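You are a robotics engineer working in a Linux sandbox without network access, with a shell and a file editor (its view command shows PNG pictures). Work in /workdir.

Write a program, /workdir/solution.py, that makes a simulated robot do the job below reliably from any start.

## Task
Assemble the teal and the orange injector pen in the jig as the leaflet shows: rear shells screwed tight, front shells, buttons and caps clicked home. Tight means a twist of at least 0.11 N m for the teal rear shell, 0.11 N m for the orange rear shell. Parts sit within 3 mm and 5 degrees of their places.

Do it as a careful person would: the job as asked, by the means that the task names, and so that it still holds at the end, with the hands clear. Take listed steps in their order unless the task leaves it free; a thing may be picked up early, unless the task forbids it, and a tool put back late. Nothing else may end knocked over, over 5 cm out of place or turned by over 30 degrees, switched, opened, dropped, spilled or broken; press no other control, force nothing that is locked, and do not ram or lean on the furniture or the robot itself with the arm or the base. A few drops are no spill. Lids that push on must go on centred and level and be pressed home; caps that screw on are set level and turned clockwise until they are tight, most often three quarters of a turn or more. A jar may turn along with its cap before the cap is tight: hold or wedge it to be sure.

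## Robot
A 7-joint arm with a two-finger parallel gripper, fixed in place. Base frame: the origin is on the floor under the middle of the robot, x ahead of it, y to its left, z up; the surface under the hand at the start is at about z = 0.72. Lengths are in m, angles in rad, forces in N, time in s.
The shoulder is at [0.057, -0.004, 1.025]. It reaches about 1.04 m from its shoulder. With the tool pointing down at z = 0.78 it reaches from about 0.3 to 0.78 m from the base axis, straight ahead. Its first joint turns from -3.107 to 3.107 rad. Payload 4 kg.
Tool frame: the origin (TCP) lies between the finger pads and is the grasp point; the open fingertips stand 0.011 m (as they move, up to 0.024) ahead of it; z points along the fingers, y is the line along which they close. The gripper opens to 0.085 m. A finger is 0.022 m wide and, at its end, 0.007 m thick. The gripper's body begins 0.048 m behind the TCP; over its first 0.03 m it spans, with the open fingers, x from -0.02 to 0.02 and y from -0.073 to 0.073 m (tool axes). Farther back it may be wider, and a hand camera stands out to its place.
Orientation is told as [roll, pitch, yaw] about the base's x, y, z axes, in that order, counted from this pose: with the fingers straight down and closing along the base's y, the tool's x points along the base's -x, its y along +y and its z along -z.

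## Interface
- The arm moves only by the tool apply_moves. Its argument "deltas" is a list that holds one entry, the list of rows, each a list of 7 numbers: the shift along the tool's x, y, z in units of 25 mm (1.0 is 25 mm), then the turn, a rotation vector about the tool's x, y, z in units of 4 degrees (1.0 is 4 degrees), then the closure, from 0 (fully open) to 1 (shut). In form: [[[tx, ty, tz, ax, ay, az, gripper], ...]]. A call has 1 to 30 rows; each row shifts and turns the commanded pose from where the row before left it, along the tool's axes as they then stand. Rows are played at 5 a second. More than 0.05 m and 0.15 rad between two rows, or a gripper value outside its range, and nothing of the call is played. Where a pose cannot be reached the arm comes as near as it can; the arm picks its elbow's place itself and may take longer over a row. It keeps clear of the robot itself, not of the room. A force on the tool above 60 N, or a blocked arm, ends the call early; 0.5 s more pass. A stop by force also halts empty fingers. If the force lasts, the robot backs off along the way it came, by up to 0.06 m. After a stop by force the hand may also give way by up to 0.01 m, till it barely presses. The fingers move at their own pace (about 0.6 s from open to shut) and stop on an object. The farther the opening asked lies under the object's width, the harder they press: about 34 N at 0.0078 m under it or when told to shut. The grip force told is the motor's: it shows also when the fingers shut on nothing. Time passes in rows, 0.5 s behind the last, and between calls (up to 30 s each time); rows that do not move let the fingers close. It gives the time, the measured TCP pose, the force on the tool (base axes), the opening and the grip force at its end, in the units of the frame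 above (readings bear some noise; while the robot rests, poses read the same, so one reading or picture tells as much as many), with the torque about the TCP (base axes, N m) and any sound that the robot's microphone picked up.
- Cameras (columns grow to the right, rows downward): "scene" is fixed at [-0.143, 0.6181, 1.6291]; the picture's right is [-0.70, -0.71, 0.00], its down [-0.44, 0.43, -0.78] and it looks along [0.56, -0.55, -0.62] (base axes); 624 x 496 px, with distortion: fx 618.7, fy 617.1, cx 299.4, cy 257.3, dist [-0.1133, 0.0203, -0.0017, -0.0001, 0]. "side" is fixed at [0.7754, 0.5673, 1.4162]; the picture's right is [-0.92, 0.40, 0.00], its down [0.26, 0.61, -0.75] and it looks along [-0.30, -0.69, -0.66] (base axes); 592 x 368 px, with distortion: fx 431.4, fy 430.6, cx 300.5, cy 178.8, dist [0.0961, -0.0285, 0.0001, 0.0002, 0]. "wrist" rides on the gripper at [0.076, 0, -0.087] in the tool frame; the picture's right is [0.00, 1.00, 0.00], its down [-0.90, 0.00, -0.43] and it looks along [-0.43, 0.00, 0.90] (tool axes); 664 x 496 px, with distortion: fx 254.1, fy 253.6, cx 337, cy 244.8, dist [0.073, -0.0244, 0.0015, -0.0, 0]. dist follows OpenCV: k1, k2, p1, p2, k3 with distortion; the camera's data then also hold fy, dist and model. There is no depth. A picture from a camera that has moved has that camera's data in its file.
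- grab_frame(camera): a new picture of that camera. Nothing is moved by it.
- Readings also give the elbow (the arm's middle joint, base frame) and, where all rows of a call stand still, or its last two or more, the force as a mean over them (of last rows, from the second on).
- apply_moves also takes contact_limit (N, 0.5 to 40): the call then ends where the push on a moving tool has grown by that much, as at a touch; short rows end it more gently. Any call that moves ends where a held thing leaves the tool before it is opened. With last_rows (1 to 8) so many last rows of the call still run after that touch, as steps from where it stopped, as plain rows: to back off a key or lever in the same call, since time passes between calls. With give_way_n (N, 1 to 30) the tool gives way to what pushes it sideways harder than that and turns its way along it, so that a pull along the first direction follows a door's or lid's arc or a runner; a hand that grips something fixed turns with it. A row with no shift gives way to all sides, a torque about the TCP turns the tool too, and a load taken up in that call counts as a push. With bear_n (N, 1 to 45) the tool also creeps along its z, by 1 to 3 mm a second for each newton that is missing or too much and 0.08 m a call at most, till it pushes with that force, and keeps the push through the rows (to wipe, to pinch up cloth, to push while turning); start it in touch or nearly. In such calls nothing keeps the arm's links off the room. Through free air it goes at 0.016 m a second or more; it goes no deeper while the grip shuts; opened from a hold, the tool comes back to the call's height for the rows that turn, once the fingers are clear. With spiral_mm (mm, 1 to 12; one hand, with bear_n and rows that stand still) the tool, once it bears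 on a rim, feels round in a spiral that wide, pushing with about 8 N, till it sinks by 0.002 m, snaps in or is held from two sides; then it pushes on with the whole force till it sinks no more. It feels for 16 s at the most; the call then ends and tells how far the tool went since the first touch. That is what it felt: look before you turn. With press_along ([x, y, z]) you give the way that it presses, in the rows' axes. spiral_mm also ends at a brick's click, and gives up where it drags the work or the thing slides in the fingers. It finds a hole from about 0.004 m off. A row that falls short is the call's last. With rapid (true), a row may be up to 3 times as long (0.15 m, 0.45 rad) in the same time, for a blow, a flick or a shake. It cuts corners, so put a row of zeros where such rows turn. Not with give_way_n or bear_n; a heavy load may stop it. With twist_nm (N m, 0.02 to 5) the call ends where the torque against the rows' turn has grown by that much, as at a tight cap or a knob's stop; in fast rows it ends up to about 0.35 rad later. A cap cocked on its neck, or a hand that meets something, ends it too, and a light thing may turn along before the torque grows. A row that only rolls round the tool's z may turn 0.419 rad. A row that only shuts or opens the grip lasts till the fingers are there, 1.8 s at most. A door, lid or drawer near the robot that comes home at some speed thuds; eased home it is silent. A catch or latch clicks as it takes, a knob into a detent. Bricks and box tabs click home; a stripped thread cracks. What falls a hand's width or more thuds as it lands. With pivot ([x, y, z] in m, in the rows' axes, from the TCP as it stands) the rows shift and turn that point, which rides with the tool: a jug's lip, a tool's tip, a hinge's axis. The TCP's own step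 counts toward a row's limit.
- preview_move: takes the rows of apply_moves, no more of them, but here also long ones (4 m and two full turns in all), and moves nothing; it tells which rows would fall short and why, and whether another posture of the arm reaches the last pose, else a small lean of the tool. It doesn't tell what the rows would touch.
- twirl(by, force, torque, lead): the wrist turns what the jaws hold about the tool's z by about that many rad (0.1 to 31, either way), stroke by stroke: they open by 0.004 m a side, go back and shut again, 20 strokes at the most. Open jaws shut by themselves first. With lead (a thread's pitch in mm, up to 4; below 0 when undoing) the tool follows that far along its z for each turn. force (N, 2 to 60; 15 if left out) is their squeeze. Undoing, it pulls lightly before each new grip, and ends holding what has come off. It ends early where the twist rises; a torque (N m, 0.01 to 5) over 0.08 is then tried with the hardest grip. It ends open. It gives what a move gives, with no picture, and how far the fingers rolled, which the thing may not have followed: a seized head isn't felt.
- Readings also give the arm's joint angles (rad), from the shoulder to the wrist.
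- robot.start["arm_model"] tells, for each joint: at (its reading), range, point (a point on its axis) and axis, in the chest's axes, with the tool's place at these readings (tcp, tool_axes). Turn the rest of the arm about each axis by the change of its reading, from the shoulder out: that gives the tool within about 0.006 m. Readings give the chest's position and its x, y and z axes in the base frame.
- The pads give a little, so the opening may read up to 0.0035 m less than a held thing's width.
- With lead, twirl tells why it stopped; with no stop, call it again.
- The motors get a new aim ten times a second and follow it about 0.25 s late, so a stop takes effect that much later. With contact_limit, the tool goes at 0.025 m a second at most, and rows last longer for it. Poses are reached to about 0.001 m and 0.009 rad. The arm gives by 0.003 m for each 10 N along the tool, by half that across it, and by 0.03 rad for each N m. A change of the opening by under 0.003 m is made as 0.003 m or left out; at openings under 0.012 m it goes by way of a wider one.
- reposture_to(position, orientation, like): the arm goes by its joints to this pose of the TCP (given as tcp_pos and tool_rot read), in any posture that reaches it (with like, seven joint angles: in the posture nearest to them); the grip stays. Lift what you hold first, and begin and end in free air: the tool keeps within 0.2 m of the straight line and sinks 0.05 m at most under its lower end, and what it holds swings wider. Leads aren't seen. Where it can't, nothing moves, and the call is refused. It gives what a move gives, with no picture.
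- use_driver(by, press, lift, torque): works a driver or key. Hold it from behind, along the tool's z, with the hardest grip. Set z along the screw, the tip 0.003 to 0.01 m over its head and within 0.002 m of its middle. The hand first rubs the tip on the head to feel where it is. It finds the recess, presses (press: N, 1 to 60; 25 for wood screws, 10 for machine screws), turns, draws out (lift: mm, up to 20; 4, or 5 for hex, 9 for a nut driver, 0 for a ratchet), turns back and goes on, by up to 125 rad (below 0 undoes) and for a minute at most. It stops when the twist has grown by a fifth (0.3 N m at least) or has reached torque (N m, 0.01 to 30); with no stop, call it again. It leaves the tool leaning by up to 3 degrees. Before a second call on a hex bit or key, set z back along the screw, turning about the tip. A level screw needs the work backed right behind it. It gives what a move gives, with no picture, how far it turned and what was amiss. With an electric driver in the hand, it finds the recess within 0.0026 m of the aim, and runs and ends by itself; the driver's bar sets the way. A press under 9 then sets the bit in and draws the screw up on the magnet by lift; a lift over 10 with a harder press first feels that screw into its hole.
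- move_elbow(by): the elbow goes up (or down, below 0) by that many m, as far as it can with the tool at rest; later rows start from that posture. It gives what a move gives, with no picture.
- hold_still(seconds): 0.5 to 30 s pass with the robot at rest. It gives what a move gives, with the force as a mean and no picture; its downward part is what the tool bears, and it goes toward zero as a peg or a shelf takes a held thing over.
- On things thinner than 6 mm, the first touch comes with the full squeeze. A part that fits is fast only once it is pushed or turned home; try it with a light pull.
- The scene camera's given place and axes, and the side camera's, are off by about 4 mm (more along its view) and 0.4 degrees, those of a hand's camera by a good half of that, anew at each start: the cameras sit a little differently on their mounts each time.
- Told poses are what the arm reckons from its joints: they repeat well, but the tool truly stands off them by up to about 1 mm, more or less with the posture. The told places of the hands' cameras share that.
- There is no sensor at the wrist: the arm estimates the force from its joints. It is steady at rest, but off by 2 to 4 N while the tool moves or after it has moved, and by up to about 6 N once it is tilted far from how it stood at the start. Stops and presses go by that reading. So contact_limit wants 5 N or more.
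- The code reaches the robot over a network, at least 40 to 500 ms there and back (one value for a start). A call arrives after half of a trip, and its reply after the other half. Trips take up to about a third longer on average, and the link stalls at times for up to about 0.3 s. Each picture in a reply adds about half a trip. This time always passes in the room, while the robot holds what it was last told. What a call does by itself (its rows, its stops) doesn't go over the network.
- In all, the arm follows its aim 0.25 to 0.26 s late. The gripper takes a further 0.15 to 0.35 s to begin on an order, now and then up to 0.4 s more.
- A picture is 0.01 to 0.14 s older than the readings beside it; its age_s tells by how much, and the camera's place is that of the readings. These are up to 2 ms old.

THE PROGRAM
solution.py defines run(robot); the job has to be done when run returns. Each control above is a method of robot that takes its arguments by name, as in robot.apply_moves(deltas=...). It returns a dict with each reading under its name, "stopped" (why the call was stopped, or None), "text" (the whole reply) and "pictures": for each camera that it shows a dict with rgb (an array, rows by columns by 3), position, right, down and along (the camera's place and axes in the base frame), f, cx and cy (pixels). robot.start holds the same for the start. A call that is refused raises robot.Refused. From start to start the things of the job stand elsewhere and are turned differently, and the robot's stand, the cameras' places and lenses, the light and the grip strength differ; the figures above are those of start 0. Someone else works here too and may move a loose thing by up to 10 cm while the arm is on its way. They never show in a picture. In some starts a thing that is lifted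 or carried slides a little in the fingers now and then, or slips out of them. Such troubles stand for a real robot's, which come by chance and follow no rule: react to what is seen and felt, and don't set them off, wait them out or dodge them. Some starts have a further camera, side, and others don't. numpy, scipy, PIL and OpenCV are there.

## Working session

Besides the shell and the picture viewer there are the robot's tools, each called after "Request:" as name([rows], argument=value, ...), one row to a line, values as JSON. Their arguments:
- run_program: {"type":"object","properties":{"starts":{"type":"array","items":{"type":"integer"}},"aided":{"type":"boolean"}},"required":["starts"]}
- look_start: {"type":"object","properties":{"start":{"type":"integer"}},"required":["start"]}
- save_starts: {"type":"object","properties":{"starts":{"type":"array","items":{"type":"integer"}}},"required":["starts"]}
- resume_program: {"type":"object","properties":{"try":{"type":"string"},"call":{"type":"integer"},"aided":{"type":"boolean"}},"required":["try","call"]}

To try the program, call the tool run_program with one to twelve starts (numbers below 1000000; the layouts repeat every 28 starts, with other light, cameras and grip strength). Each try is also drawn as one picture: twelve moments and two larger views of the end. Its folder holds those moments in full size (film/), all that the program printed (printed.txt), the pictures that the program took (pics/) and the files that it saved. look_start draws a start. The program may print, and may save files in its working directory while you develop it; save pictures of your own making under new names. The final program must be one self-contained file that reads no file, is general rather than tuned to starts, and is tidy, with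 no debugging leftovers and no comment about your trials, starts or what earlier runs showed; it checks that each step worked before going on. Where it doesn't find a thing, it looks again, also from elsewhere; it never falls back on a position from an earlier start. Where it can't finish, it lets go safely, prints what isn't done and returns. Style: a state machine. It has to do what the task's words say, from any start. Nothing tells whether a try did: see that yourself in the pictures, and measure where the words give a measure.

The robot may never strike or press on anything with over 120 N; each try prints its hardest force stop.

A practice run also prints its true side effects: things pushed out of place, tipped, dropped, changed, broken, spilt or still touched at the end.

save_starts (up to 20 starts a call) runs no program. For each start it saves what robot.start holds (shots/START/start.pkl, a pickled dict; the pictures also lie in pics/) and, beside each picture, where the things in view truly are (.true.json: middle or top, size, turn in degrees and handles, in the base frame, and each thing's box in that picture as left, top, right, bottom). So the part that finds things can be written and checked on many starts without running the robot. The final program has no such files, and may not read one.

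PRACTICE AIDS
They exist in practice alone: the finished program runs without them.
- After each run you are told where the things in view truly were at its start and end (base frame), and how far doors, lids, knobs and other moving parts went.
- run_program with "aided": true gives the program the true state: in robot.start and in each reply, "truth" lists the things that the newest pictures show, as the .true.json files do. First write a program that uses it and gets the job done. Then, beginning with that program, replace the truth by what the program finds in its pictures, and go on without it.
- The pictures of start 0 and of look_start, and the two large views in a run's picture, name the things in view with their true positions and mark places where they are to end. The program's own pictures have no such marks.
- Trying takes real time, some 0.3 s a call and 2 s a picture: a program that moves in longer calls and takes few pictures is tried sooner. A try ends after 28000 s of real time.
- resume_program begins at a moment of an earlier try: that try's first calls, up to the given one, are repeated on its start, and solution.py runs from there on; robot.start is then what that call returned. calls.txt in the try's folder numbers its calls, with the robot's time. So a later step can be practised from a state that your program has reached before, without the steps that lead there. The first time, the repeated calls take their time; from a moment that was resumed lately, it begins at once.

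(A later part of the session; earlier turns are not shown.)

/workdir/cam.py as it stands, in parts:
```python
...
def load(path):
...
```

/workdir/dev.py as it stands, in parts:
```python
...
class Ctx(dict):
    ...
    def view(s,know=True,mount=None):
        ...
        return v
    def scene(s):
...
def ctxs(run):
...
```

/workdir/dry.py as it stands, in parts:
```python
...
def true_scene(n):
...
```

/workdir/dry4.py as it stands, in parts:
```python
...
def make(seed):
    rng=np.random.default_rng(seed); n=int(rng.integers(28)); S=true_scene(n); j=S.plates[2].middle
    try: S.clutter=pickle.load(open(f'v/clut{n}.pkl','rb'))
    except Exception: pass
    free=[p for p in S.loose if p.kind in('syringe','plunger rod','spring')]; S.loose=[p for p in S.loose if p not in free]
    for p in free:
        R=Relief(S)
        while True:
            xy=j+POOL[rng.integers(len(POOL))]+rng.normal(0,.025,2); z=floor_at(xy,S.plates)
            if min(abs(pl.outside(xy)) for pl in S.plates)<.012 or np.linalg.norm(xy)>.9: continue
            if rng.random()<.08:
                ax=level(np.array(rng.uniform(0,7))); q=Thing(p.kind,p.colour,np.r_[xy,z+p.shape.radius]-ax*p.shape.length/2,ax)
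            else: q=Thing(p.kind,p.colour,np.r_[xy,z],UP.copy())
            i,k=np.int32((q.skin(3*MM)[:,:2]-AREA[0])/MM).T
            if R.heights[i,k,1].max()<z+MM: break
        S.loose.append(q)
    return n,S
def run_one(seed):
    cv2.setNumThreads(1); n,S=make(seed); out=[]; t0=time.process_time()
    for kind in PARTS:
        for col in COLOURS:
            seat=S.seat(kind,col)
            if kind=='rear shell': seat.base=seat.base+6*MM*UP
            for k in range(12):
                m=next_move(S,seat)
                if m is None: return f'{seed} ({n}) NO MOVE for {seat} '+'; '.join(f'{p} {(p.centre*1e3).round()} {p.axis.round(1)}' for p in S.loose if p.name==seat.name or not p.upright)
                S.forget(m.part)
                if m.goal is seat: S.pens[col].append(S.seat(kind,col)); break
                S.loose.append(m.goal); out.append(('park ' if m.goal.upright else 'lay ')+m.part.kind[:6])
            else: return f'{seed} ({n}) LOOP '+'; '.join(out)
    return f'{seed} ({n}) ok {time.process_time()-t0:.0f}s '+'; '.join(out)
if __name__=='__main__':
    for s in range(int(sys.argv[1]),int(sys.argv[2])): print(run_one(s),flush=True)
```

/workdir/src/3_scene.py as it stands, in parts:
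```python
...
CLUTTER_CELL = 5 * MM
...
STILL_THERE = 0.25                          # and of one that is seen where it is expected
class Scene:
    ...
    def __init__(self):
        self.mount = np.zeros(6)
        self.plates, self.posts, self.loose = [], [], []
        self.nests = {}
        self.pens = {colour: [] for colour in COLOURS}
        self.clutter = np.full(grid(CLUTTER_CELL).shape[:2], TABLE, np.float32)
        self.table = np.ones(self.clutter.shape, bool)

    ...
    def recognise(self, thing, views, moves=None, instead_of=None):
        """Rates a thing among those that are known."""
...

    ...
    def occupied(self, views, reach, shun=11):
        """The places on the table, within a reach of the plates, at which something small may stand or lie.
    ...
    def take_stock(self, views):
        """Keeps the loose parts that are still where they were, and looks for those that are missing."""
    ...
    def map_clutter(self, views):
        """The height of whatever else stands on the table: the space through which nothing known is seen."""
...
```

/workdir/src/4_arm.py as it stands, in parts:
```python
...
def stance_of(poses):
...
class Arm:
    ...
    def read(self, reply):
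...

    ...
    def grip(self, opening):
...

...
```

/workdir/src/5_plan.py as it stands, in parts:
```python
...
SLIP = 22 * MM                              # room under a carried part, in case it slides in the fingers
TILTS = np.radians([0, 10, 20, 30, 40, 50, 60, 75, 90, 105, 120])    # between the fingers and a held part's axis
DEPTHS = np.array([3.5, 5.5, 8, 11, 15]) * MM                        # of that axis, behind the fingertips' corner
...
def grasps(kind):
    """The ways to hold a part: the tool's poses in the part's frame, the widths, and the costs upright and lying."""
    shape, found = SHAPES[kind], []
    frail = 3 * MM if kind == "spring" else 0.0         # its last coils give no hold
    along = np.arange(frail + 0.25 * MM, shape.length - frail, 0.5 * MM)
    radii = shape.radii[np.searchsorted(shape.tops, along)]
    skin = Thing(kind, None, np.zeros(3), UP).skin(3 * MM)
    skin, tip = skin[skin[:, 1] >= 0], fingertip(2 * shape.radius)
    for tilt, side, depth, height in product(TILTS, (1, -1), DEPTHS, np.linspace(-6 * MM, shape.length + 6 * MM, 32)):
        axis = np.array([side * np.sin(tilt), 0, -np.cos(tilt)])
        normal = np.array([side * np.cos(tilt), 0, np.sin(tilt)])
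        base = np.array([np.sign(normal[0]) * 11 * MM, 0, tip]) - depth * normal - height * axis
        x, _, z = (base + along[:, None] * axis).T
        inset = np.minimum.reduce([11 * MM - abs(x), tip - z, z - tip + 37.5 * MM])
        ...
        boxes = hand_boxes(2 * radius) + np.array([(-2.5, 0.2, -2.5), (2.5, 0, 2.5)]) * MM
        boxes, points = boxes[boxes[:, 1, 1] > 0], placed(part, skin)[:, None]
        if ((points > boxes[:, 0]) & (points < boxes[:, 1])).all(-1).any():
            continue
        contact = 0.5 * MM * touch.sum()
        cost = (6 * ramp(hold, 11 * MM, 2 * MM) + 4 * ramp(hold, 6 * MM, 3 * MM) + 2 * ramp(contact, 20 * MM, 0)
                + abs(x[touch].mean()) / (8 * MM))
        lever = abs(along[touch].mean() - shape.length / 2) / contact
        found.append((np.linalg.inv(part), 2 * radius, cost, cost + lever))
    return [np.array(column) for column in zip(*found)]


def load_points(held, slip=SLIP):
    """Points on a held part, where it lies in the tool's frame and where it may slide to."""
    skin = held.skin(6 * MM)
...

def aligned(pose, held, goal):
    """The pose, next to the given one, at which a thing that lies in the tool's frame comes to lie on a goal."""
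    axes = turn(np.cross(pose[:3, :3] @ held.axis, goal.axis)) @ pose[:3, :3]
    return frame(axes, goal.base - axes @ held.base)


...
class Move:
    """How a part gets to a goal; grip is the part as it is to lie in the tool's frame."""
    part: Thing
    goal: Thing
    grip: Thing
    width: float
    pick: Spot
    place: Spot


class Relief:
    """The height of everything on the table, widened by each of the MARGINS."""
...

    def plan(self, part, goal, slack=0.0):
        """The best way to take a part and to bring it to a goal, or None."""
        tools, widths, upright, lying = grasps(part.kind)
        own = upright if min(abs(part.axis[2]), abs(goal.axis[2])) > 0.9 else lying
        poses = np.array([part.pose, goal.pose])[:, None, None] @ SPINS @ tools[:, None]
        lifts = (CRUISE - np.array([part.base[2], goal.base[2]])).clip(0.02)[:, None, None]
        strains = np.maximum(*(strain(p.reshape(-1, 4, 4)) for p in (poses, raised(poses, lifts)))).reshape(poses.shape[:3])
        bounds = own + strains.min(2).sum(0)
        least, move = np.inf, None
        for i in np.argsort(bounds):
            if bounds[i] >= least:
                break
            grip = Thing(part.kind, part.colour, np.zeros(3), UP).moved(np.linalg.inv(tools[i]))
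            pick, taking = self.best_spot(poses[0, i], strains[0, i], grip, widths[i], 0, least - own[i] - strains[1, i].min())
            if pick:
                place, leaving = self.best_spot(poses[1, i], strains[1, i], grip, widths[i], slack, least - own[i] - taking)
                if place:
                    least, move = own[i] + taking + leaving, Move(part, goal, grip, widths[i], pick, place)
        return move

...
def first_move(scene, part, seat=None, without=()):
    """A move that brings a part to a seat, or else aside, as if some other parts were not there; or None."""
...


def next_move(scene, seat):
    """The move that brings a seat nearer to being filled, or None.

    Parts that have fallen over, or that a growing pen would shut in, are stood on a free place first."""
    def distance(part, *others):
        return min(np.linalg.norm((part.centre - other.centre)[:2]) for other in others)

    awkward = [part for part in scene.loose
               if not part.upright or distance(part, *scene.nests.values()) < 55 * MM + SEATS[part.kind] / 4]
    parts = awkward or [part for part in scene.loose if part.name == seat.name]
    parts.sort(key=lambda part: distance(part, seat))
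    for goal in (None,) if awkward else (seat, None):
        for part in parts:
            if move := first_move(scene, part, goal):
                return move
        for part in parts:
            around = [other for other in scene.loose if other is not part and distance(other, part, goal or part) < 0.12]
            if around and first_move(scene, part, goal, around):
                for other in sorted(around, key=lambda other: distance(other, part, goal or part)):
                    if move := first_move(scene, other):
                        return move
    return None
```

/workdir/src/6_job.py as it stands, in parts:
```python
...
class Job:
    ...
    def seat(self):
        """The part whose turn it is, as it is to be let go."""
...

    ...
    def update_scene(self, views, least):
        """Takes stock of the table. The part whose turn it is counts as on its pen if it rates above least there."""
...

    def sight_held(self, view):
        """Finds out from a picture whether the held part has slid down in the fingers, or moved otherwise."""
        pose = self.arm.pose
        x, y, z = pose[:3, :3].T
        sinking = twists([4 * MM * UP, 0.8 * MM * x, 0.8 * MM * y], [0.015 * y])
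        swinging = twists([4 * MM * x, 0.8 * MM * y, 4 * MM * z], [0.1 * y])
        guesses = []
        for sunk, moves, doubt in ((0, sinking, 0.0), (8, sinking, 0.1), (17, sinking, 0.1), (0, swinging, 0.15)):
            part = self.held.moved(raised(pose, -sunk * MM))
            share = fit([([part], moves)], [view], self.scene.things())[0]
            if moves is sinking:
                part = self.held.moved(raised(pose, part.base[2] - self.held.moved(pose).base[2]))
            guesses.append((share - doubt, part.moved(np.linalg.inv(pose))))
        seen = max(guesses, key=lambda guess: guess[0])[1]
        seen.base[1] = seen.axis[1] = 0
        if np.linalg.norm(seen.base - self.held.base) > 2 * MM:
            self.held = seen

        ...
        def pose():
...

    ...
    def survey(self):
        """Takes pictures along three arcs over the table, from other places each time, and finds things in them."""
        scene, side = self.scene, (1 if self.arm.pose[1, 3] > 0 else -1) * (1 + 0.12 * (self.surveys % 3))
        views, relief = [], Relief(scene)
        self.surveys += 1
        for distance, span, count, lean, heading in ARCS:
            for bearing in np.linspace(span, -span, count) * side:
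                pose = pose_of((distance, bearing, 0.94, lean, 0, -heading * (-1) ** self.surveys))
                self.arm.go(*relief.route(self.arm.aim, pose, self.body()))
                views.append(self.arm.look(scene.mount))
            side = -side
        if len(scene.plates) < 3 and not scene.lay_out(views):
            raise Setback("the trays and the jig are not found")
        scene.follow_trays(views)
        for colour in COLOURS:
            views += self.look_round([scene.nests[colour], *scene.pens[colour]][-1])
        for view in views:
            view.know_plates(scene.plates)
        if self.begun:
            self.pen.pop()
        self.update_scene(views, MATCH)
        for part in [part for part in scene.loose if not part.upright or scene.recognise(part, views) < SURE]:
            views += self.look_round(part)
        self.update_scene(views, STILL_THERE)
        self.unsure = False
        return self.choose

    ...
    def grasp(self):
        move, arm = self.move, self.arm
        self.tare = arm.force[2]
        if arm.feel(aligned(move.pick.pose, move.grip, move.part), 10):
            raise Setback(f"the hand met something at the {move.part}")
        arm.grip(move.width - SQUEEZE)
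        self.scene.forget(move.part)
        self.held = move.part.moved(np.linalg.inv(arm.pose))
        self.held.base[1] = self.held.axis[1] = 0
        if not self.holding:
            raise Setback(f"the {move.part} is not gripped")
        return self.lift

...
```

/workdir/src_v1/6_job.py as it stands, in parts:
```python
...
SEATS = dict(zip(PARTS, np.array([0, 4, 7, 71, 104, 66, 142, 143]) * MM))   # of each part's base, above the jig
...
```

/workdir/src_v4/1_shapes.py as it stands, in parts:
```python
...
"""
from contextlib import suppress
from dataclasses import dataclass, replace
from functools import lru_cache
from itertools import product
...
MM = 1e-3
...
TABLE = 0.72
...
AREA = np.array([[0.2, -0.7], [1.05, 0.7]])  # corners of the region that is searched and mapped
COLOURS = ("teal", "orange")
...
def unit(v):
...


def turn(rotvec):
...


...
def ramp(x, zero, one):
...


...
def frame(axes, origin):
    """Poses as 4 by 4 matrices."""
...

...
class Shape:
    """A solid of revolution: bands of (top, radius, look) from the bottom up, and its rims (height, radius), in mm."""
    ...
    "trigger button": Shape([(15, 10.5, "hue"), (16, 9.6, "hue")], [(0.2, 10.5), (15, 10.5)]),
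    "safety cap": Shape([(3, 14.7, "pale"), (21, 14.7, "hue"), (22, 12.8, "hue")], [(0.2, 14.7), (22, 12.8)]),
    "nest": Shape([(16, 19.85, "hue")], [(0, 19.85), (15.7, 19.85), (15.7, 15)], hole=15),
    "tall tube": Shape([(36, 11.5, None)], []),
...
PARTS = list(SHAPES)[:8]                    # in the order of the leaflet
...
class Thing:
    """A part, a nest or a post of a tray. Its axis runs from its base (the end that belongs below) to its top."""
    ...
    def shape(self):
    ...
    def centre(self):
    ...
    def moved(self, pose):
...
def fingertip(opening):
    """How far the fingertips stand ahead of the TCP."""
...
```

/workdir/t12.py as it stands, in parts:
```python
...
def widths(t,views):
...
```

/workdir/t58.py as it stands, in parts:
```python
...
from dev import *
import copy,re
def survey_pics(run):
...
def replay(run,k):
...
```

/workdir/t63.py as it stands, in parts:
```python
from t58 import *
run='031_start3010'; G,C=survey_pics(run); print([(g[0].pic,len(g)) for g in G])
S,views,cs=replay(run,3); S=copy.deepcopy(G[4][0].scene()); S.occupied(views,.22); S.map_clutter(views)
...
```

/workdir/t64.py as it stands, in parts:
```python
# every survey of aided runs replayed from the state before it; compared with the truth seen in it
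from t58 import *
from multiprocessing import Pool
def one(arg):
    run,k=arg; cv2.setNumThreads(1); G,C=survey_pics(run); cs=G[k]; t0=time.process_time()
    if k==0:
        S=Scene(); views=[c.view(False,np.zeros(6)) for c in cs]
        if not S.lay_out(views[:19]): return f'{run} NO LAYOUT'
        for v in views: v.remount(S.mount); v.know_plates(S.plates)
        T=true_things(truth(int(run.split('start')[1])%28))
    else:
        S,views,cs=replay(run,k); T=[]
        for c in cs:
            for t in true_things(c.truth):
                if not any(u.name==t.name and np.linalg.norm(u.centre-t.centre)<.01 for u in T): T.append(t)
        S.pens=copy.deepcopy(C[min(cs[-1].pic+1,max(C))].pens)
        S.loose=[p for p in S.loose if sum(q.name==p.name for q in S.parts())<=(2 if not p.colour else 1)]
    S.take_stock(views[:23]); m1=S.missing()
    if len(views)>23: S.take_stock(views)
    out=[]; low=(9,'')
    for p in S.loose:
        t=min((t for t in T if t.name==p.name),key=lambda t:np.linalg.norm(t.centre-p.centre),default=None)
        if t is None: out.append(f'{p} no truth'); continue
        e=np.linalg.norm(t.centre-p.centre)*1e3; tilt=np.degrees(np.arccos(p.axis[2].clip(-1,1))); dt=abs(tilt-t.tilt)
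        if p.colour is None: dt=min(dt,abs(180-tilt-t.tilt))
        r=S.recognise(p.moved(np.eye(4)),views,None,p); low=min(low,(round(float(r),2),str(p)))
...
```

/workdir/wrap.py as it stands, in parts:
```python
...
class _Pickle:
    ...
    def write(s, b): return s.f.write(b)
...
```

View /workdir/v/a.png

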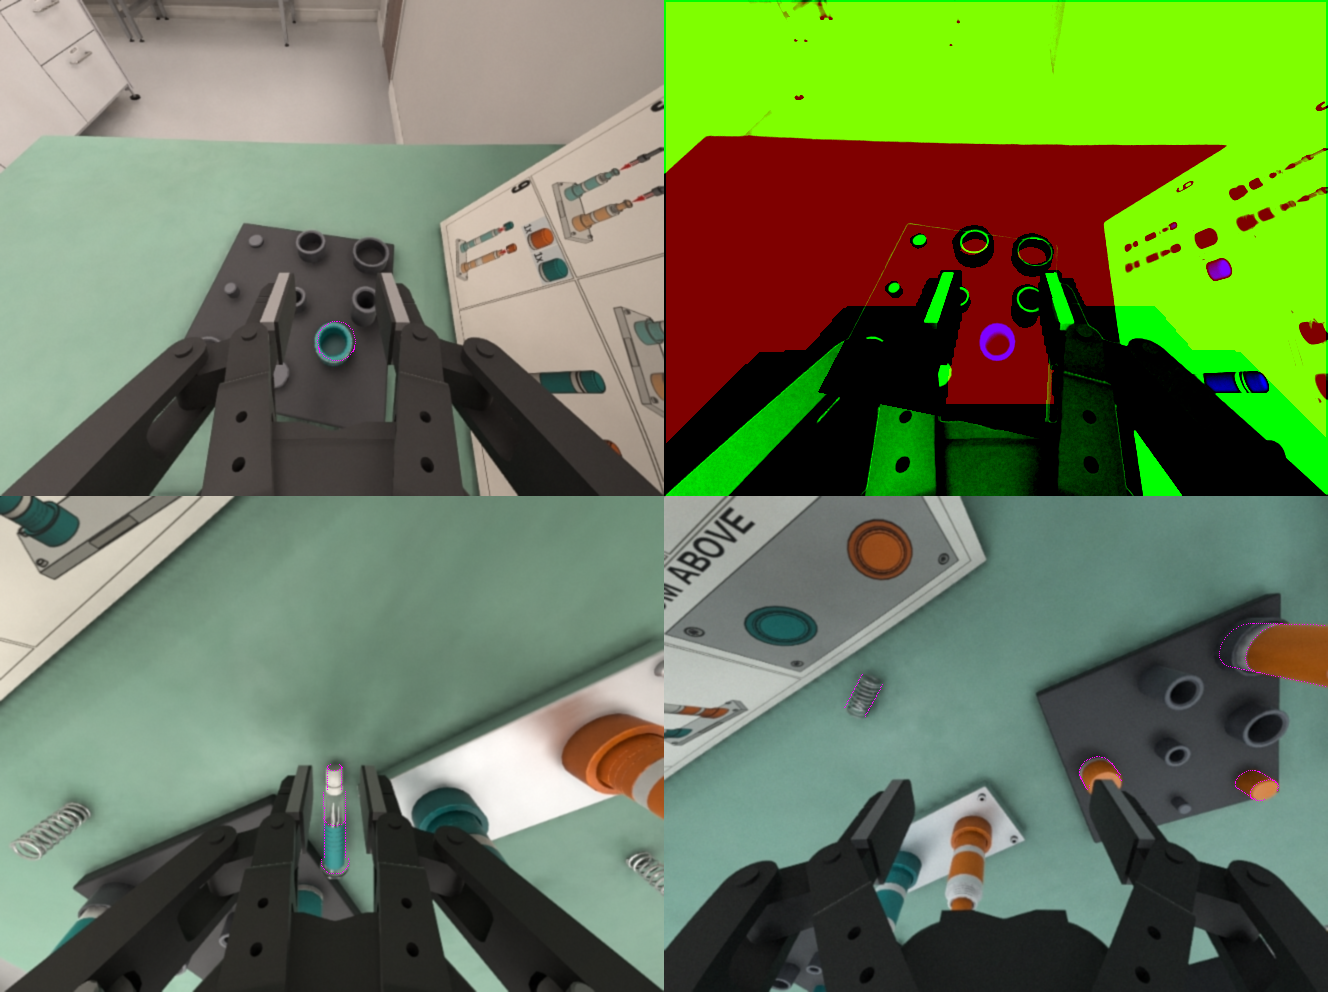

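```bash
cd /workdir && python3 - <<'EOF'
def sub(p,a,b):
    s=open(p).read(); assert s.count(a)==1,(p,a,s.count(a)); open(p,'w').write(s.replace(a,b))
sub('src/1_shapes.py','''    "safety cap": Shape([(3, 14.7, "pale"), (21, 14.7, "hue"), (22, 12.8, "hue")], [(0.2, 14.7), (22, 12.8)]),''',
'''    "safety cap": Shape(
        [(0.4, 14.7, "hue"), (3, 14.7, "pale"), (21, 14.7, "hue"), (22, 12.8, "hue")], [(0.2, 14.7), (22, 12.8)]),''')
sub('src/5_plan.py','''    frail = 3 * MM if kind == "spring" else 0.0         # its last coils give no hold
    along = np.arange(frail + 0.25 * MM, shape.length - frail, 0.5 * MM)
''','''    below, above = FRAIL.get(kind, (0, 0))
    along = np.arange(below + 0.25 * MM, shape.length - above, 0.5 * MM)
''')
sub('src/5_plan.py','''TILTS = np''','''FRAIL = {"spring": (3 * MM, 3 * MM), "syringe": (18 * MM, 0)}        # last coils and needle shields give no hold
TILTS = np''')
EOF
OMP_NUM_THREADS=1 python3 - <<'EOF'
from dry4 import *
C=ctxs('033_start7003')
for k in (213,239):
    c=C[k]; S=c.scene(); p=[p for p in S.loose if p.name==c.move.part.name][0]; print('inverted cap',round(S.recognise(p,[c.view()]),2),(p.centre*1e3).round(1))
for seed in (2,79,91):
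    n,S=make(seed); print(seed,n,'jig',S.plates[2].middle,[(str(p),(p.centre*1e3).round().tolist()) for p in S.loose if p.kind=='spring'])
    for p in S.loose:
        if p.kind=='spring':
            m=first_move(S,p); i,j=np.int32((p.centre[:2]-AREA[0])/CLUTTER_CELL)
            print('   at first movable:',m is not None,'clutter along x',((S.clutter[i-4:i+14:2,j]-TABLE)*1e3).round())
EOF
```

```text
inverted cap 0.56 [753.8 220.6 743. ]
inverted cap 0.56 [753.4 220.8 743. ]
2 23 jig [ 0.725 -0.055] [('spring', [813.0, -45.0, 737.0]), ('spring', [876.0, 172.0, 737.0])]
   at first movable: True clutter along x [  0.   0.   0.   0.   0.   0.   0.   0. 287.]
   at first movable: False clutter along x [0. 0. 0. 0. 0. 0. 0. 0. 0.]
79 2 jig [0.675 0.045] [('spring', [594.0, 260.0, 749.0]), ('spring', [775.0, 88.0, 737.0])]
   at first movable: True clutter along x [0. 0. 0. 0. 0. 0. 0. 0. 0.]
   at first movable: True clutter along x [  0.   0.   0.   0.   0. 287. 287. 287. 287.]
91 20 jig [0.625 0.145] [('spring', [599.0, 304.0, 737.0]), ('spring', [732.0, 152.0, 737.0])]
   at first movable: True clutter along x [0. 0. 0. 0. 0. 0. 0. 0. 0.]
   at first movable: True clutter along x [  0.   0.   0.   0.   0.   0. 287. 287. 287.]
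```

```bash
cd /workdir && cat exp5.py exp6.py | cut -c1-220; ls -d runs/02[345]*; for d in runs/02[45]*; do echo == $d; grep -v "^$" $d/printed.txt | tail -22 | cut -c1-200; done
```

```text
def run(robot):
    j = Job(_Robot(robot)); _T['job'] = j; arm = j.arm; arm.aim_opening = 0.041; j.todo = [('rear shell', 'teal')]
    c = np.array([0.6748, 0.0403, 0.]); d, b = np.linalg.norm(c), np.arctan2(c[1], c[0]); arm.look(np.zeros(6))
    P = lambda z, h: pose_of((d, b, z, 0, 0, h))
    arm.go(raised(arm.aim, 0.02)); arm.grip(0.023)
    arm.go([P(0.935, h) for h in np.linspace(stance_of(arm.pose[None])[0, 5], 2.6, 9)])
    for force, sweep in ((12, 5.2), (25, 5.2), (25, 5.2), (25, 5.2), (38, 2.0)):
        arm.feel(P(0.893, 2.6), 6); print('touch', arm.pose[2, 3])
        arm.grip(0.0)
        arm.bear(arm.rolled(sweep), force, **({'twist_nm': 0.5} if force > 30 else {}))
        arm.grip(0.023)
        arm.play([raised(arm.aim, 0.004)])
        arm.play(arm.rolled(2.6 - stance_of(arm.aim[None])[0, 5]) * 1 if False else arm.rolled(stance_of(arm.aim[None])[0, 5] - 2.6))
        arm.go(P(arm.aim[2, 3], 2.6))
    arm.feel(P(0.893, 2.6), 6); print('touch', arm.pose[2, 3])
    arm.go(P(0.95, 2.6))
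    print('\n' * 3000)

def _show(arm, tag):
    T = arm.robot.r.grab_frame(camera='scene')['truth']
    print(tag, 'p', _r(arm.pose[:3, 3]), 'F', arm.force.tolist(), 'w', arm.opening, [(t['name'][7:12], t['centre'], t.get('tilt'), t.get('yaw')) for t in T if t['name'] in ('orange rear shell', 'orange trigger button', '
def run(robot):
    j = Job(_Robot(robot)); _T['job'] = j; arm = j.arm; arm.aim_opening = 0.0201; j.todo = [('rear shell', 'orange')]
    arm.grip(0.041)
    c = np.array([0.6983, -0.1123, 0.732]); away = -level(np.radians(36.0))
    p0 = pose_of((np.hypot(*c[:2]), np.arctan2(c[1], c[0]), 0.800, 0, 0, np.radians(-45)))
    print('y axis', p0[:3, 1], 'away', away)
    arm.go(p0); arm.grip(0.0201); _show(arm, 'rest')
    rim = c + 14.55 * MM * away
    def at(a):
        R = turn(np.cross(UP, away) * a)
        return frame(R, rim - R @ rim) @ p0
    for a in np.radians(np.arange(4, 37, 4)):
        arm.play([at(a - 0.035), at(a), at(a), at(a)]); _show(arm, f'tilt {np.degrees(a):.0f}')
    for k in range(1, 4):
        arm.play([raised(at(a), 0.005 * k)] * 3); _show(arm, f'lift {k}')
    print('\n' * 3000)
runs/023_start20
runs/024_start20
runs/025_start20
== runs/024_start20
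rest z 805.7 F [-1.2, -0.2, 0.5] [('orange rear shell', [0.698, -0.112, 0.775], 1, -137.0)]
cycle 1 z 806.2 F [-2.5, 1.2, -1.0] [('orange rear shell', [0.695, -0.111, 0.776], 0, -124.0)]
cycle 2 z 807.7 F [-1.3, 1.7, -6.0] [('orange rear shell', [0.694, -0.111, 0.777], 0, -114.0)]
cycle 3 z 809.7 F [-0.5, 0.5, -5.7] [('orange rear shell', [0.695, -0.111, 0.779], 1, -114.0)]
cycle 4 z 810.5 F [-0.7, -0.5, -4.9] [('orange rear shell', [0.695, -0.111, 0.78], 1, -114.0)]
cycle 5 z 812.9 F [-0.5, -0.5, -3.9] [('orange rear shell', [0.695, -0.111, 0.782], 2, -113.0)]
cycle 6 z 813.5 F [-1.5, -0.9, -4.8] [('orange rear shell', [0.695, -0.111, 0.783], 2, -113.0)]
cycle 7 z 815.5 F [-1.1, -0.6, -5.1] [('orange rear shell', [0.695, -0.112, 0.785], 2, -113.0)]
cycle 8 z 817.4 F [0.2, 0.2, -5.4] [('orange rear shell', [0.695, -0.111, 0.787], 3, -114.0)]
cycle 9 z 818.9 F [-0.2, 1.2, -7.4] [('orange rear shell', [0.695, -0.111, 0.788], 3, -114.0)]
cycle 10 z 820.3 F [-0.7, 1.4, -5.5] [('orange rear shell', [0.695, -0.111, 0.79], 4, -113.0)]
cycle 11 z 822.4 F [-1.1, 2.1, -5.3] [('orange rear shell', [0.695, -0.111, 0.791], 4, -113.0)]
cycle 12 z 823.6 F [-0.5, 2.1, -5.6] [('orange rear shell', [0.696, -0.111, 0.793], 5, -113.0)]
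cycle 13 z 825.2 F [0.4, 0.2, -7.3] [('orange rear shell', [0.696, -0.111, 0.794], 5, -113.0)]
== runs/025_start20
      call 1 t 699.9 rows 1 {} p [697.8, -112.3, 805.7] F [-1.2, -0.1, 0.4] Mz 0.11 w 41.5 ff 0.0  
y axis [-0.81041024 -0.58586282  0.        ] away [-0.80901699 -0.58778525 -0.        ]
      call 3 t 704.5 rows 1 {} p [698.9, -112.5, 800.4] F [-0.2, 0.0, -1.5] Mz -0.07 w 28.8 ff 37.3  
rest p [698.9, -112.5, 800.4] F [-0.2, 0.0, -1.5] w 0.0288 [('rear ', [0.699, -0.112, 0.775], 1, -137.0), ('trigg', [0.611, -0.173, 0.74], 0, -55.0), ('safet', [0.592, -0.039, 0.743], 0, -55.0), ('pen
tilt 4 p [696.2, -114.2, 804.1] F [3.6, 0.9, 2.6] w 0.0288 [('rear ', [0.697, -0.113, 0.779], 3, -137.0), ('trigg', [0.611, -0.173, 0.741], 2, -55.0), ('safet', [0.592, -0.039, 0.746], 2, -55.0), ('pe
tilt 8 p [693.3, -116.7, 808.3] F [3.4, 1.7, 5.7] w 0.0293 [('rear ', [0.695, -0.115, 0.784], 5, -137.0), ('trigg', [0.61, -0.173, 0.742], 4, -55.0), ('safet', [0.591, -0.04, 0.749], 4, -55.0), ('pen 
tilt 12 p [690.8, -118.7, 811.3] F [6.3, 2.3, 10.3] w 0.0305 [('rear ', [0.693, -0.116, 0.787], 7, -137.0), ('trigg', [0.609, -0.174, 0.742], 5, -54.0), ('safet', [0.59, -0.04, 0.751], 5, -54.0), ('pe
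tilt 16 p [688.5, -120.4, 813.4] F [7.8, 4.2, 11.5] w 0.0317 [('rear ', [0.692, -0.117, 0.79], 9, -137.0), ('trigg', [0.609, -0.174, 0.743], 7, -54.0), ('safet', [0.589, -0.041, 0.753], 7, -54.0), ('p
tilt 20 p [686.6, -122.2, 814.7] F [9.2, 5.0, 14.4] w 0.0331 [('rear ', [0.69, -0.118, 0.793], 10, -137.0), ('trigg', [0.608, -0.175, 0.743], 8, -55.0), ('safet', [0.588, -0.042, 0.755], 8, -55.0), ('
tilt 24 p [684.3, -124.0, 816.6] F [9.9, 7.9, 18.8] w 0.0353 [('rear ', [0.688, -0.12, 0.796], 11, -137.0), ('trigg', [0.607, -0.175, 0.744], 10, -55.0), ('safet', [0.587, -0.042, 0.757], 10, -55.0), 
tilt 28 p [682.2, -126.0, 818.0] F [12.7, 7.2, 19.8] w 0.0372 [('rear ', [0.687, -0.121, 0.799], 13, -138.0), ('trigg', [0.607, -0.176, 0.744], 11, -55.0), ('safet', [0.587, -0.043, 0.759], 11, -55.0)
tilt 32 p [680.3, -127.7, 818.5] F [15.0, 9.2, 21.9] w 0.0391 [('rear ', [0.685, -0.123, 0.8], 14, -138.0), ('trigg', [0.606, -0.176, 0.745], 12, -55.0), ('safet', [0.586, -0.044, 0.761], 12, -55.0), 
tilt 36 p [678.6, -129.4, 819.3] F [16.8, 9.8, 26.0] w 0.0413 [('rear ', [0.683, -0.124, 0.803], 15, -138.0), ('trigg', [0.605, -0.177, 0.745], 13, -55.0), ('safet', [0.585, -0.044, 0.762], 13, -55.0)
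lift 1 p [672.6, -133.9, 817.4] F [10.0, 5.4, 18.2] w 0.0413 [('rear ', [0.677, -0.129, 0.801], 14, -139.0), ('trigg', [0.597, -0.182, 0.745], 12, -55.0), ('safet', [0.579, -0.049, 0.761], 12, -55.0),
lift 2 p [671.7, -134.7, 818.6] F [9.0, 3.9, 13.7] w 0.0413 [('rear ', [0.676, -0.13, 0.802], 15, -139.0), ('trigg', [0.597, -0.182, 0.745], 13, -56.0), ('safet', [0.578, -0.049, 0.762], 13, -55.0), (
lift 3 p [669.6, -135.9, 821.2] F [5.9, 3.2, 11.5] w 0.0415 [('rear ', [0.674, -0.131, 0.805], 16, -139.0), ('trigg', [0.596, -0.182, 0.745], 14, -56.0), ('safet', [0.577, -0.05, 0.764], 14, -55.0), (
```

```bash
cd /workdir && cp -r src src_v5 && python3 - <<'EOF'
def sub(p,a,b):
    s=open(p).read(); assert s.count(a)==1,(p,a,s.count(a)); open(p,'w').write(s.replace(a,b))
p='src/5_plan.py'
sub(p,'''        found.append((np.linalg.inv(part), 2 * radius, cost, cost + lever))
''','''        found.append((np.linalg.inv(part), 2 * radius, cost, cost + lever))
    for depth, offset in product(DEPTHS[1:], (-5 * MM, 0, 5 * MM)) if shape.length < 72 * MM else ():    # end to end
        base = np.array([offset, -shape.length / 2, fingertip(shape.length) - depth])
        part = frame(turn([-np.pi / 2, 0, 0]), base)
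        found.append((np.linalg.inv(part), shape.length, np.inf, 18 + abs(offset) / (8 * MM) + 6 * ramp(depth, 11 * MM, 2 * MM)))
''')
sub(p,'''def aligned(pose, held, goal):''','''def pinched(part):
    """A part in the tool's frame as the closed fingers leave it: midway between them, and square to them."""
    axis = unit(part.axis * ((0, 1, 0) if abs(part.axis[1]) > 0.7 else (1, 0, 1)))
    return Thing(part.kind, part.colour, part.centre * (1, 0, 1) - axis * part.shape.length / 2, axis)


def aligned(pose, held, goal):''')
sub(p,'''    pick: Spot
    place: Spot
''','''    pick: Spot
    place: Spot
    cost: float
''')
sub(p,'''                    least, move = own[i] + taking + leaving, Move(part, goal, grip, widths[i], pick, place)
''','''                    least = own[i] + taking + leaving
                    move = Move(part, goal, grip, widths[i], pick, place, least)
''')
p='src/6_job.py'
sub(p,'''        seen = max(guesses, key=lambda guess: guess[0])[1]
        seen.base[1] = seen.axis[1] = 0
''','''        seen = pinched(max(guesses, key=lambda guess: guess[0])[1])
''')
sub(p,'''        self.held = move.part.moved(np.linalg.inv(arm.pose))
        self.held.base[1] = self.held.axis[1] = 0
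''','''        self.held = pinched(move.part.moved(np.linalg.inv(arm.pose)))
''')
EOF
cat > dry5.py <<'EOF'
# cost of taking each standing part now (alone on the table) and when its turn comes
from dry4 import *
from copy import copy
from multiprocessing import Pool
def costs(S):
    out=[]
    for p in S.loose:
        d=min(np.linalg.norm((p.centre-q.centre)[:2]) for q in S.nests.values())
        if not p.upright or d>.2: continue
        L=copy(S); L.loose=[]; t0=time.process_time(); a=Relief(L).plan(p,p)
        L.pens={c:[S.seat(k,c) for k in PARTS[:PARTS.index(p.kind)+1]] for c in COLOURS}; b=Relief(L).plan(p,p)
        out.append((round((b.cost if b else 99)-(a.cost if a else 99),1),round(a.cost,1) if a else 99,p.kind,round(d*1e3),bool(d<55*MM+SEATS[p.kind]/4),round(np.linalg.norm(p.centre[:2]),2),round(time.process_time()-t0,1)))
    return out
def one(n):
    cv2.setNumThreads(1)
    if n>=100: return [x+(n,) for x in costs(make(n-100)[1])]
    S=true_scene(n)
    try: S.clutter=pickle.load(open(f'v/clut{n}.pkl','rb'))
    except Exception: pass
    return [x+(n,) for x in costs(S)]
if __name__=='__main__':
    with Pool(2) as P: R=sum(P.map(one,list(range(28))+[102,179,191]),[])
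    print(len(R),'time',sum(r[6] for r in R)/31)
    for r in sorted(R,reverse=True):
        if r[0]>1 and not r[4]: print(*r)
    print('already parked:',sorted(float(r[0]) for r in R if r[4]))
EOF
OMP_NUM_THREADS=1 python3 dry5.py
```

```text
242 time 8.264516129032257
95.3 3.7 spring 95 False 0.81 10.0 102
92.7 6.3 spring 113 False 0.75 17.4 191
91.2 7.8 spring 101 False 0.78 13.1 179
3.9 3.2 plunger rod 85 False 0.72 7.5 191
2.5 3.7 spring 91 False 0.74 6.2 20
already parked: [0.0, 0.0, 0.0, 0.1, 0.2, 0.4, 0.5, 1.0, 1.0, 1.0, 1.0, 1.9, 1.9, 2.0, 2.0, 2.4, 3.3, 3.3, 4.6, 4.9, 5.1, 5.5, 5.7, 8.4, 10.2, 10.9, 11.0, 11.4, 96.4, 96.4, 97.0, 97.2, 97.2, 99.0]
```

```bash
cd /workdir && python3 - <<'EOF'
def sub(p,a,b):
    s=open(p).read(); assert s.count(a)==1,(p,a,s.count(a)); open(p,'w').write(s.replace(a,b))
p='src/5_plan.py'
sub(p,'''    place: Spot
    cost: float
''','''    place: Spot
''')
sub(p,'''                    least = own[i] + taking + leaving
                    move = Move(part, goal, grip, widths[i], pick, place, least)
''','''                    least, move = own[i] + taking + leaving, Move(part, goal, grip, widths[i], pick, place)
''')
sub(p,'''    def plan(self, part, goal, slack=0.0):
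        """The best way to take a part and to bring it to a goal, or None."""''','''    def plan(self, part, goal, slack=0.0, least=np.inf):
        """The best way to take a part and to bring it to a goal, if one costs under least; else None."""''')
sub(p,'''        least, move = np.inf, None
''','''        move = None
''')
s=open(p).read()
sub(p,s[s.index('def next_move('):],'''def distance(part, *others):
    return min(np.linalg.norm((part.centre - other.centre)[:2]) for other in others)


def shut_in(scene, part):
    """Whether the growing pens would leave no easy way to take a part when its turn comes."""
    gap, later = distance(part, *scene.nests.values()), copy(scene)
    later.loose = []
    later.pens = {colour: [scene.seat(kind, colour) for kind in PARTS[:PARTS.index(part.kind) + 1]] for colour in COLOURS}
    return gap < 55 * MM + SEATS[part.kind] / 4 or (gap < 0.16 and not Relief(later).plan(part, part, least=12))


def next_move(scene, seat):
    """The move that brings a seat nearer to being filled, or None.

    Parts that have fallen over, or that the pens would shut in, are stood on a free place first."""
    loose = sorted(scene.loose, key=lambda part: distance(part, seat))
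    awkward = [part for part in loose if not part.upright or part in scene.cramped]
    due = [part for part in loose if part.name == seat.name and part not in awkward]
    for parts, goal in ((awkward, None), (due, seat), (due, None)):
        for part in parts:
            if move := first_move(scene, part, goal):
                return move
        for part in parts:
            around = [other for other in loose if other is not part and distance(other, part, goal or part) < 0.12]
            if around and first_move(scene, part, goal, around):
                for other in sorted(around, key=lambda other: distance(other, part, goal or part)):
                    if move := first_move(scene, other):
                        return move
    return None
''')
sub('src/1_shapes.py','from contextlib import suppress\n','from contextlib import suppress\nfrom copy import copy\n')
sub('src/3_scene.py','''        self.plates, self.posts, self.loose = [], [], []
''','''        self.plates, self.posts, self.loose = [], [], []
        self.cramped = []                   # the loose parts that the growing pens would shut in
''')
sub('src/6_job.py','''        self.update_scene(views, STILL_THERE)
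''','''        self.update_scene(views, STILL_THERE)
        scene.cramped = [part for part in scene.loose if part.upright and shut_in(scene, part)]
''')
sub('dry4.py','''n,S=make(seed); out=[]; t0=time.process_time()''','''n,S=make(seed); out=[]; t0=time.process_time(); S.cramped=[p for p in S.loose if p.upright and shut_in(S,p)]''')
sub('dry4.py','''+m.part.kind[:6])''','''+m.part.kind[:6]+(' END' if abs(m.grip.axis[1])>.5 else ''))''')
sub('dry4.py','''    for s in range(int(sys.argv[1]),int(sys.argv[2])): print(run_one(s),flush=True)''','''    from multiprocessing import Pool
    with Pool(2) as P:
        for r in P.imap(run_one,eval(sys.argv[1])): print(r,flush=True)''')
EOF
sed -i 's/^import copy,re/import copy as _cp,re/; s/copy\.deepcopy/_cp.deepcopy/g' t58.py; sed -i 's/copy\.deepcopy/_cp.deepcopy/g' t64.py; sed -i 's/^from t58 import \*/from t58 import *; import copy as _cp/' t64.py
OMP_NUM_THREADS=1 python3 dry4.py '[2,35,38,79,91]' | cut -c1-250; OMP_NUM_THREADS=1 python3 - <<'EOF'
from t58 import *
for run in ('033_start7009','031_start3010','033_start7013'):
    G,C=survey_pics(run); k=len(G)-1
    while not G[k]: k-=1
    S,views,cs=replay(run,k); S.occupied(views,.22); S.take_stock(views); S.map_clutter(views); t0=time.process_time()
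    for p in S.loose:
        if not p.upright:
            m=first_move(S,p); print(run,p,(p.centre*1e3).round(),p.axis.round(2),m and (m.grip.axis.round(2),(m.grip.centre*1e3).round(),stance_of(m.pick.pose[None]).round(2),m.pick.opening),round(time.process_time()-t0))
EOF
```

```text
2 (23) ok 28s park spring; park rear s
35 (2) NO MOVE for spring spring [ 746. -114.  728.] [ 0.2 -1.   0. ]
38 (6) NO MOVE for teal syringe teal syringe [ 655. -349.  730.] [ 0.9 -0.4  0. ]
79 (2) ok 20s park spring; park plunge
91 (20) ok 25s park spring
033_start7009 spring [786.  47. 728.] [-0.4   0.92  0.  ] None 15Traceback (most recent call last):
  File "<stdin>", line 8, in <module>
  File "/workdir/src/5_plan.py", line 238, in first_move
    return next(filter(None, (relief.plan(part, goal) for goal in relief.asides(part))), None)
  File "/workdir/src/5_plan.py", line 238, in <genexpr>
    return next(filter(None, (relief.plan(part, goal) for goal in relief.asides(part))), None)
                              ~~~~~~~~~~~^^^^^^^^^^^^
  File "/workdir/src/5_plan.py", line 186, in plan
    pick, taking = self.best_spot(poses[0, i], strains[0, i], grip, widths[i], 0, least - own[i] - strains[1, i].min())
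                   ~~~~~~~~~~~~~~^^^^^^^^^^^^^^^^^^^^^^^^^^^^^^^^^^^^^^^^^^^^^^^^^^^^^^^^^^^^^^^^^^^^^^^^^^^^^^^^^^^^^^
  File "/workdir/src/5_plan.py", line 161, in best_spot
    bounds = extra + strains + self.crowding(poses, points[points[:, 2] > 21 * MM], slack)[0]
                               ~~~~~~~~~~~~~^^^^^^^^^^^^^^^^^^^^^^^^^^^^^^^^^^^^^^^^^^^^^^
  File "/workdir/src/5_plan.py", line 150, in crowding
    rise = self.rise(poses, points)
  File "/workdir/src/5_plan.py", line 125, in rise
    return (np.maximum(self.heights[i, j], floor) - at[..., 2:]).max(1) + 1.5 * MM
           ~~~~~~~~~~~~~~~~~~~~~~~~~~~~~~~~~~~~~~~~~~~~~~~~~~~~~~~~~^^^
    return umr_maximum(a, axis, None, out, keepdims, initial, where)
ValueError: zero-size array to reduction operation maximum which has no identity
```

```bash
cd /workdir && ls && ls runs | tail -5 && wc -l src/*.py && diff -r src_v5 src
```

```text
base.py
build.sh
cam.py
data.py
dev.py
dry.py
dry2.py
dry3.py
dry4.py
dry5.py
exp1.py
exp2.py
exp3.py
exp4.py
exp5.py
exp6.py
exp7.py
jigs.pkl
jigs.py
kin.py
leaf.py
mem.txt
mont.py
mounts.pkl
o1.txt
o2.txt
pics
prof
rect.py
reg.py
runs
scan.py
scan2.py
scan3.py
scan4.py
shapes0.py
shots
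solution.py
src
src_v0
src_v1
src_v2
src_v3
src_v4
src_v5
start0
t1.py
t10.py
t11.py
t12.py
t13.py
t2.py
t20.py
t21.py
t22.py
t3.py
t30.py
t31.py
t32.py
t33.py
t34.py
t35.py
t36.py
t37.py
t38.py
t39.py
t4.py
t40.py
t41.py
t42.py
t43.py
t44.py
t45.py
t46.py
t47.py
t5.py
t50.py
t51.py
t52.py
t53.py
t54.py
t55.py
t56.py
t57.py
t58.py
t59.py
t6.py
t60.py
t61.py
t62.py
t63.py
t64.py
t65.py
t66.py
t67.py
t68.py
t7.py
t8.py
t9.py
tp.py
v
vis.py
wrap.py
033_start7013
033_start7016
033_start7019
033_start7023
033_start7027
  281 src/1_shapes.py
  329 src/2_vision.py
  297 src/3_scene.py
  147 src/4_arm.py
  270 src/5_plan.py
  391 src/6_job.py
 1715 total
diff -r src_v5/1_shapes.py src/1_shapes.py
7a8
> from copy import copy
diff -r src_v5/3_scene.py src/3_scene.py
116a117
>         self.cramped = []                   # the loose parts that the growing pens would shut in
diff -r src_v5/5_plan.py src/5_plan.py
58a59,62
>     for depth, offset in product(DEPTHS[1:], (-5 * MM, 0, 5 * MM)) if shape.length < 72 * MM else ():    # end to end
>         base = np.array([offset, -shape.length / 2, fingertip(shape.length) - depth])
>         part = frame(turn([-np.pi / 2, 0, 0]), base)
>         found.append((np.linalg.inv(part), shape.length, np.inf, 18 + abs(offset) / (8 * MM) + 6 * ramp(depth, 11 * MM, 2 * MM)))
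67a72,77
> def pinched(part):
>     """A part in the tool's frame as the closed fingers leave it: midway between them, and square to them."""
>     axis = unit(part.axis * ((0, 1, 0) if abs(part.axis[1]) > 0.7 else (1, 0, 1)))
>     return Thing(part.kind, part.colour, part.centre * (1, 0, 1) - axis * part.shape.length / 2, axis)
> 
> 
163,164c173,174
<     def plan(self, part, goal, slack=0.0):
<         """The best way to take a part and to bring it to a goal, or None."""
---
>     def plan(self, part, goal, slack=0.0, least=np.inf):
>         """The best way to take a part and to bring it to a goal, if one costs under least; else None."""
171c181
<         least, move = np.inf, None
---
>         move = None
230a241,252
> def distance(part, *others):
>     return min(np.linalg.norm((part.centre - other.centre)[:2]) for other in others)
> 
> 
> def shut_in(scene, part):
>     """Whether the growing pens would leave no easy way to take a part when its turn comes."""
>     gap, later = distance(part, *scene.nests.values()), copy(scene)
>     later.loose = []
>     later.pens = {colour: [scene.seat(kind, colour) for kind in PARTS[:PARTS.index(part.kind) + 1]] for colour in COLOURS}
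>     return gap < 55 * MM + SEATS[part.kind] / 4 or (gap < 0.16 and not Relief(later).plan(part, part, least=12))
> 
> 
234,242c256,260
<     Parts that have fallen over, or that a growing pen would shut in, are stood on a free place first."""
<     def distance(part, *others):
<         return min(np.linalg.norm((part.centre - other.centre)[:2]) for other in others)
< 
<     awkward = [part for part in scene.loose
<                if not part.upright or distance(part, *scene.nests.values()) < 55 * MM + SEATS[part.kind] / 4]
<     parts = awkward or [part for part in scene.loose if part.name == seat.name]
<     parts.sort(key=lambda part: distance(part, seat))
<     for goal in (None,) if awkward else (seat, None):
---
>     Parts that have fallen over, or that the pens would shut in, are stood on a free place first."""
>     loose = sorted(scene.loose, key=lambda part: distance(part, seat))
>     awkward = [part for part in loose if not part.upright or part in scene.cramped]
>     due = [part for part in loose if part.name == seat.name and part not in awkward]
>     for parts, goal in ((awkward, None), (due, seat), (due, None)):
247c265
<             around = [other for other in scene.loose if other is not part and distance(other, part, goal or part) < 0.12]
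---
>             around = [other for other in loose if other is not part and distance(other, part, goal or part) < 0.12]
diff -r src_v5/6_job.py src/6_job.py
110,111c110
<         seen = max(guesses, key=lambda guess: guess[0])[1]
<         seen.base[1] = seen.axis[1] = 0
---
>         seen = pinched(max(guesses, key=lambda guess: guess[0])[1])
184a184
>         scene.cramped = [part for part in scene.loose if part.upright and shut_in(scene, part)]
234,235c234
<         self.held = move.part.moved(np.linalg.inv(arm.pose))
<         self.held.base[1] = self.held.axis[1] = 0
---
>         self.held = pinched(move.part.moved(np.linalg.inv(arm.pose)))
```

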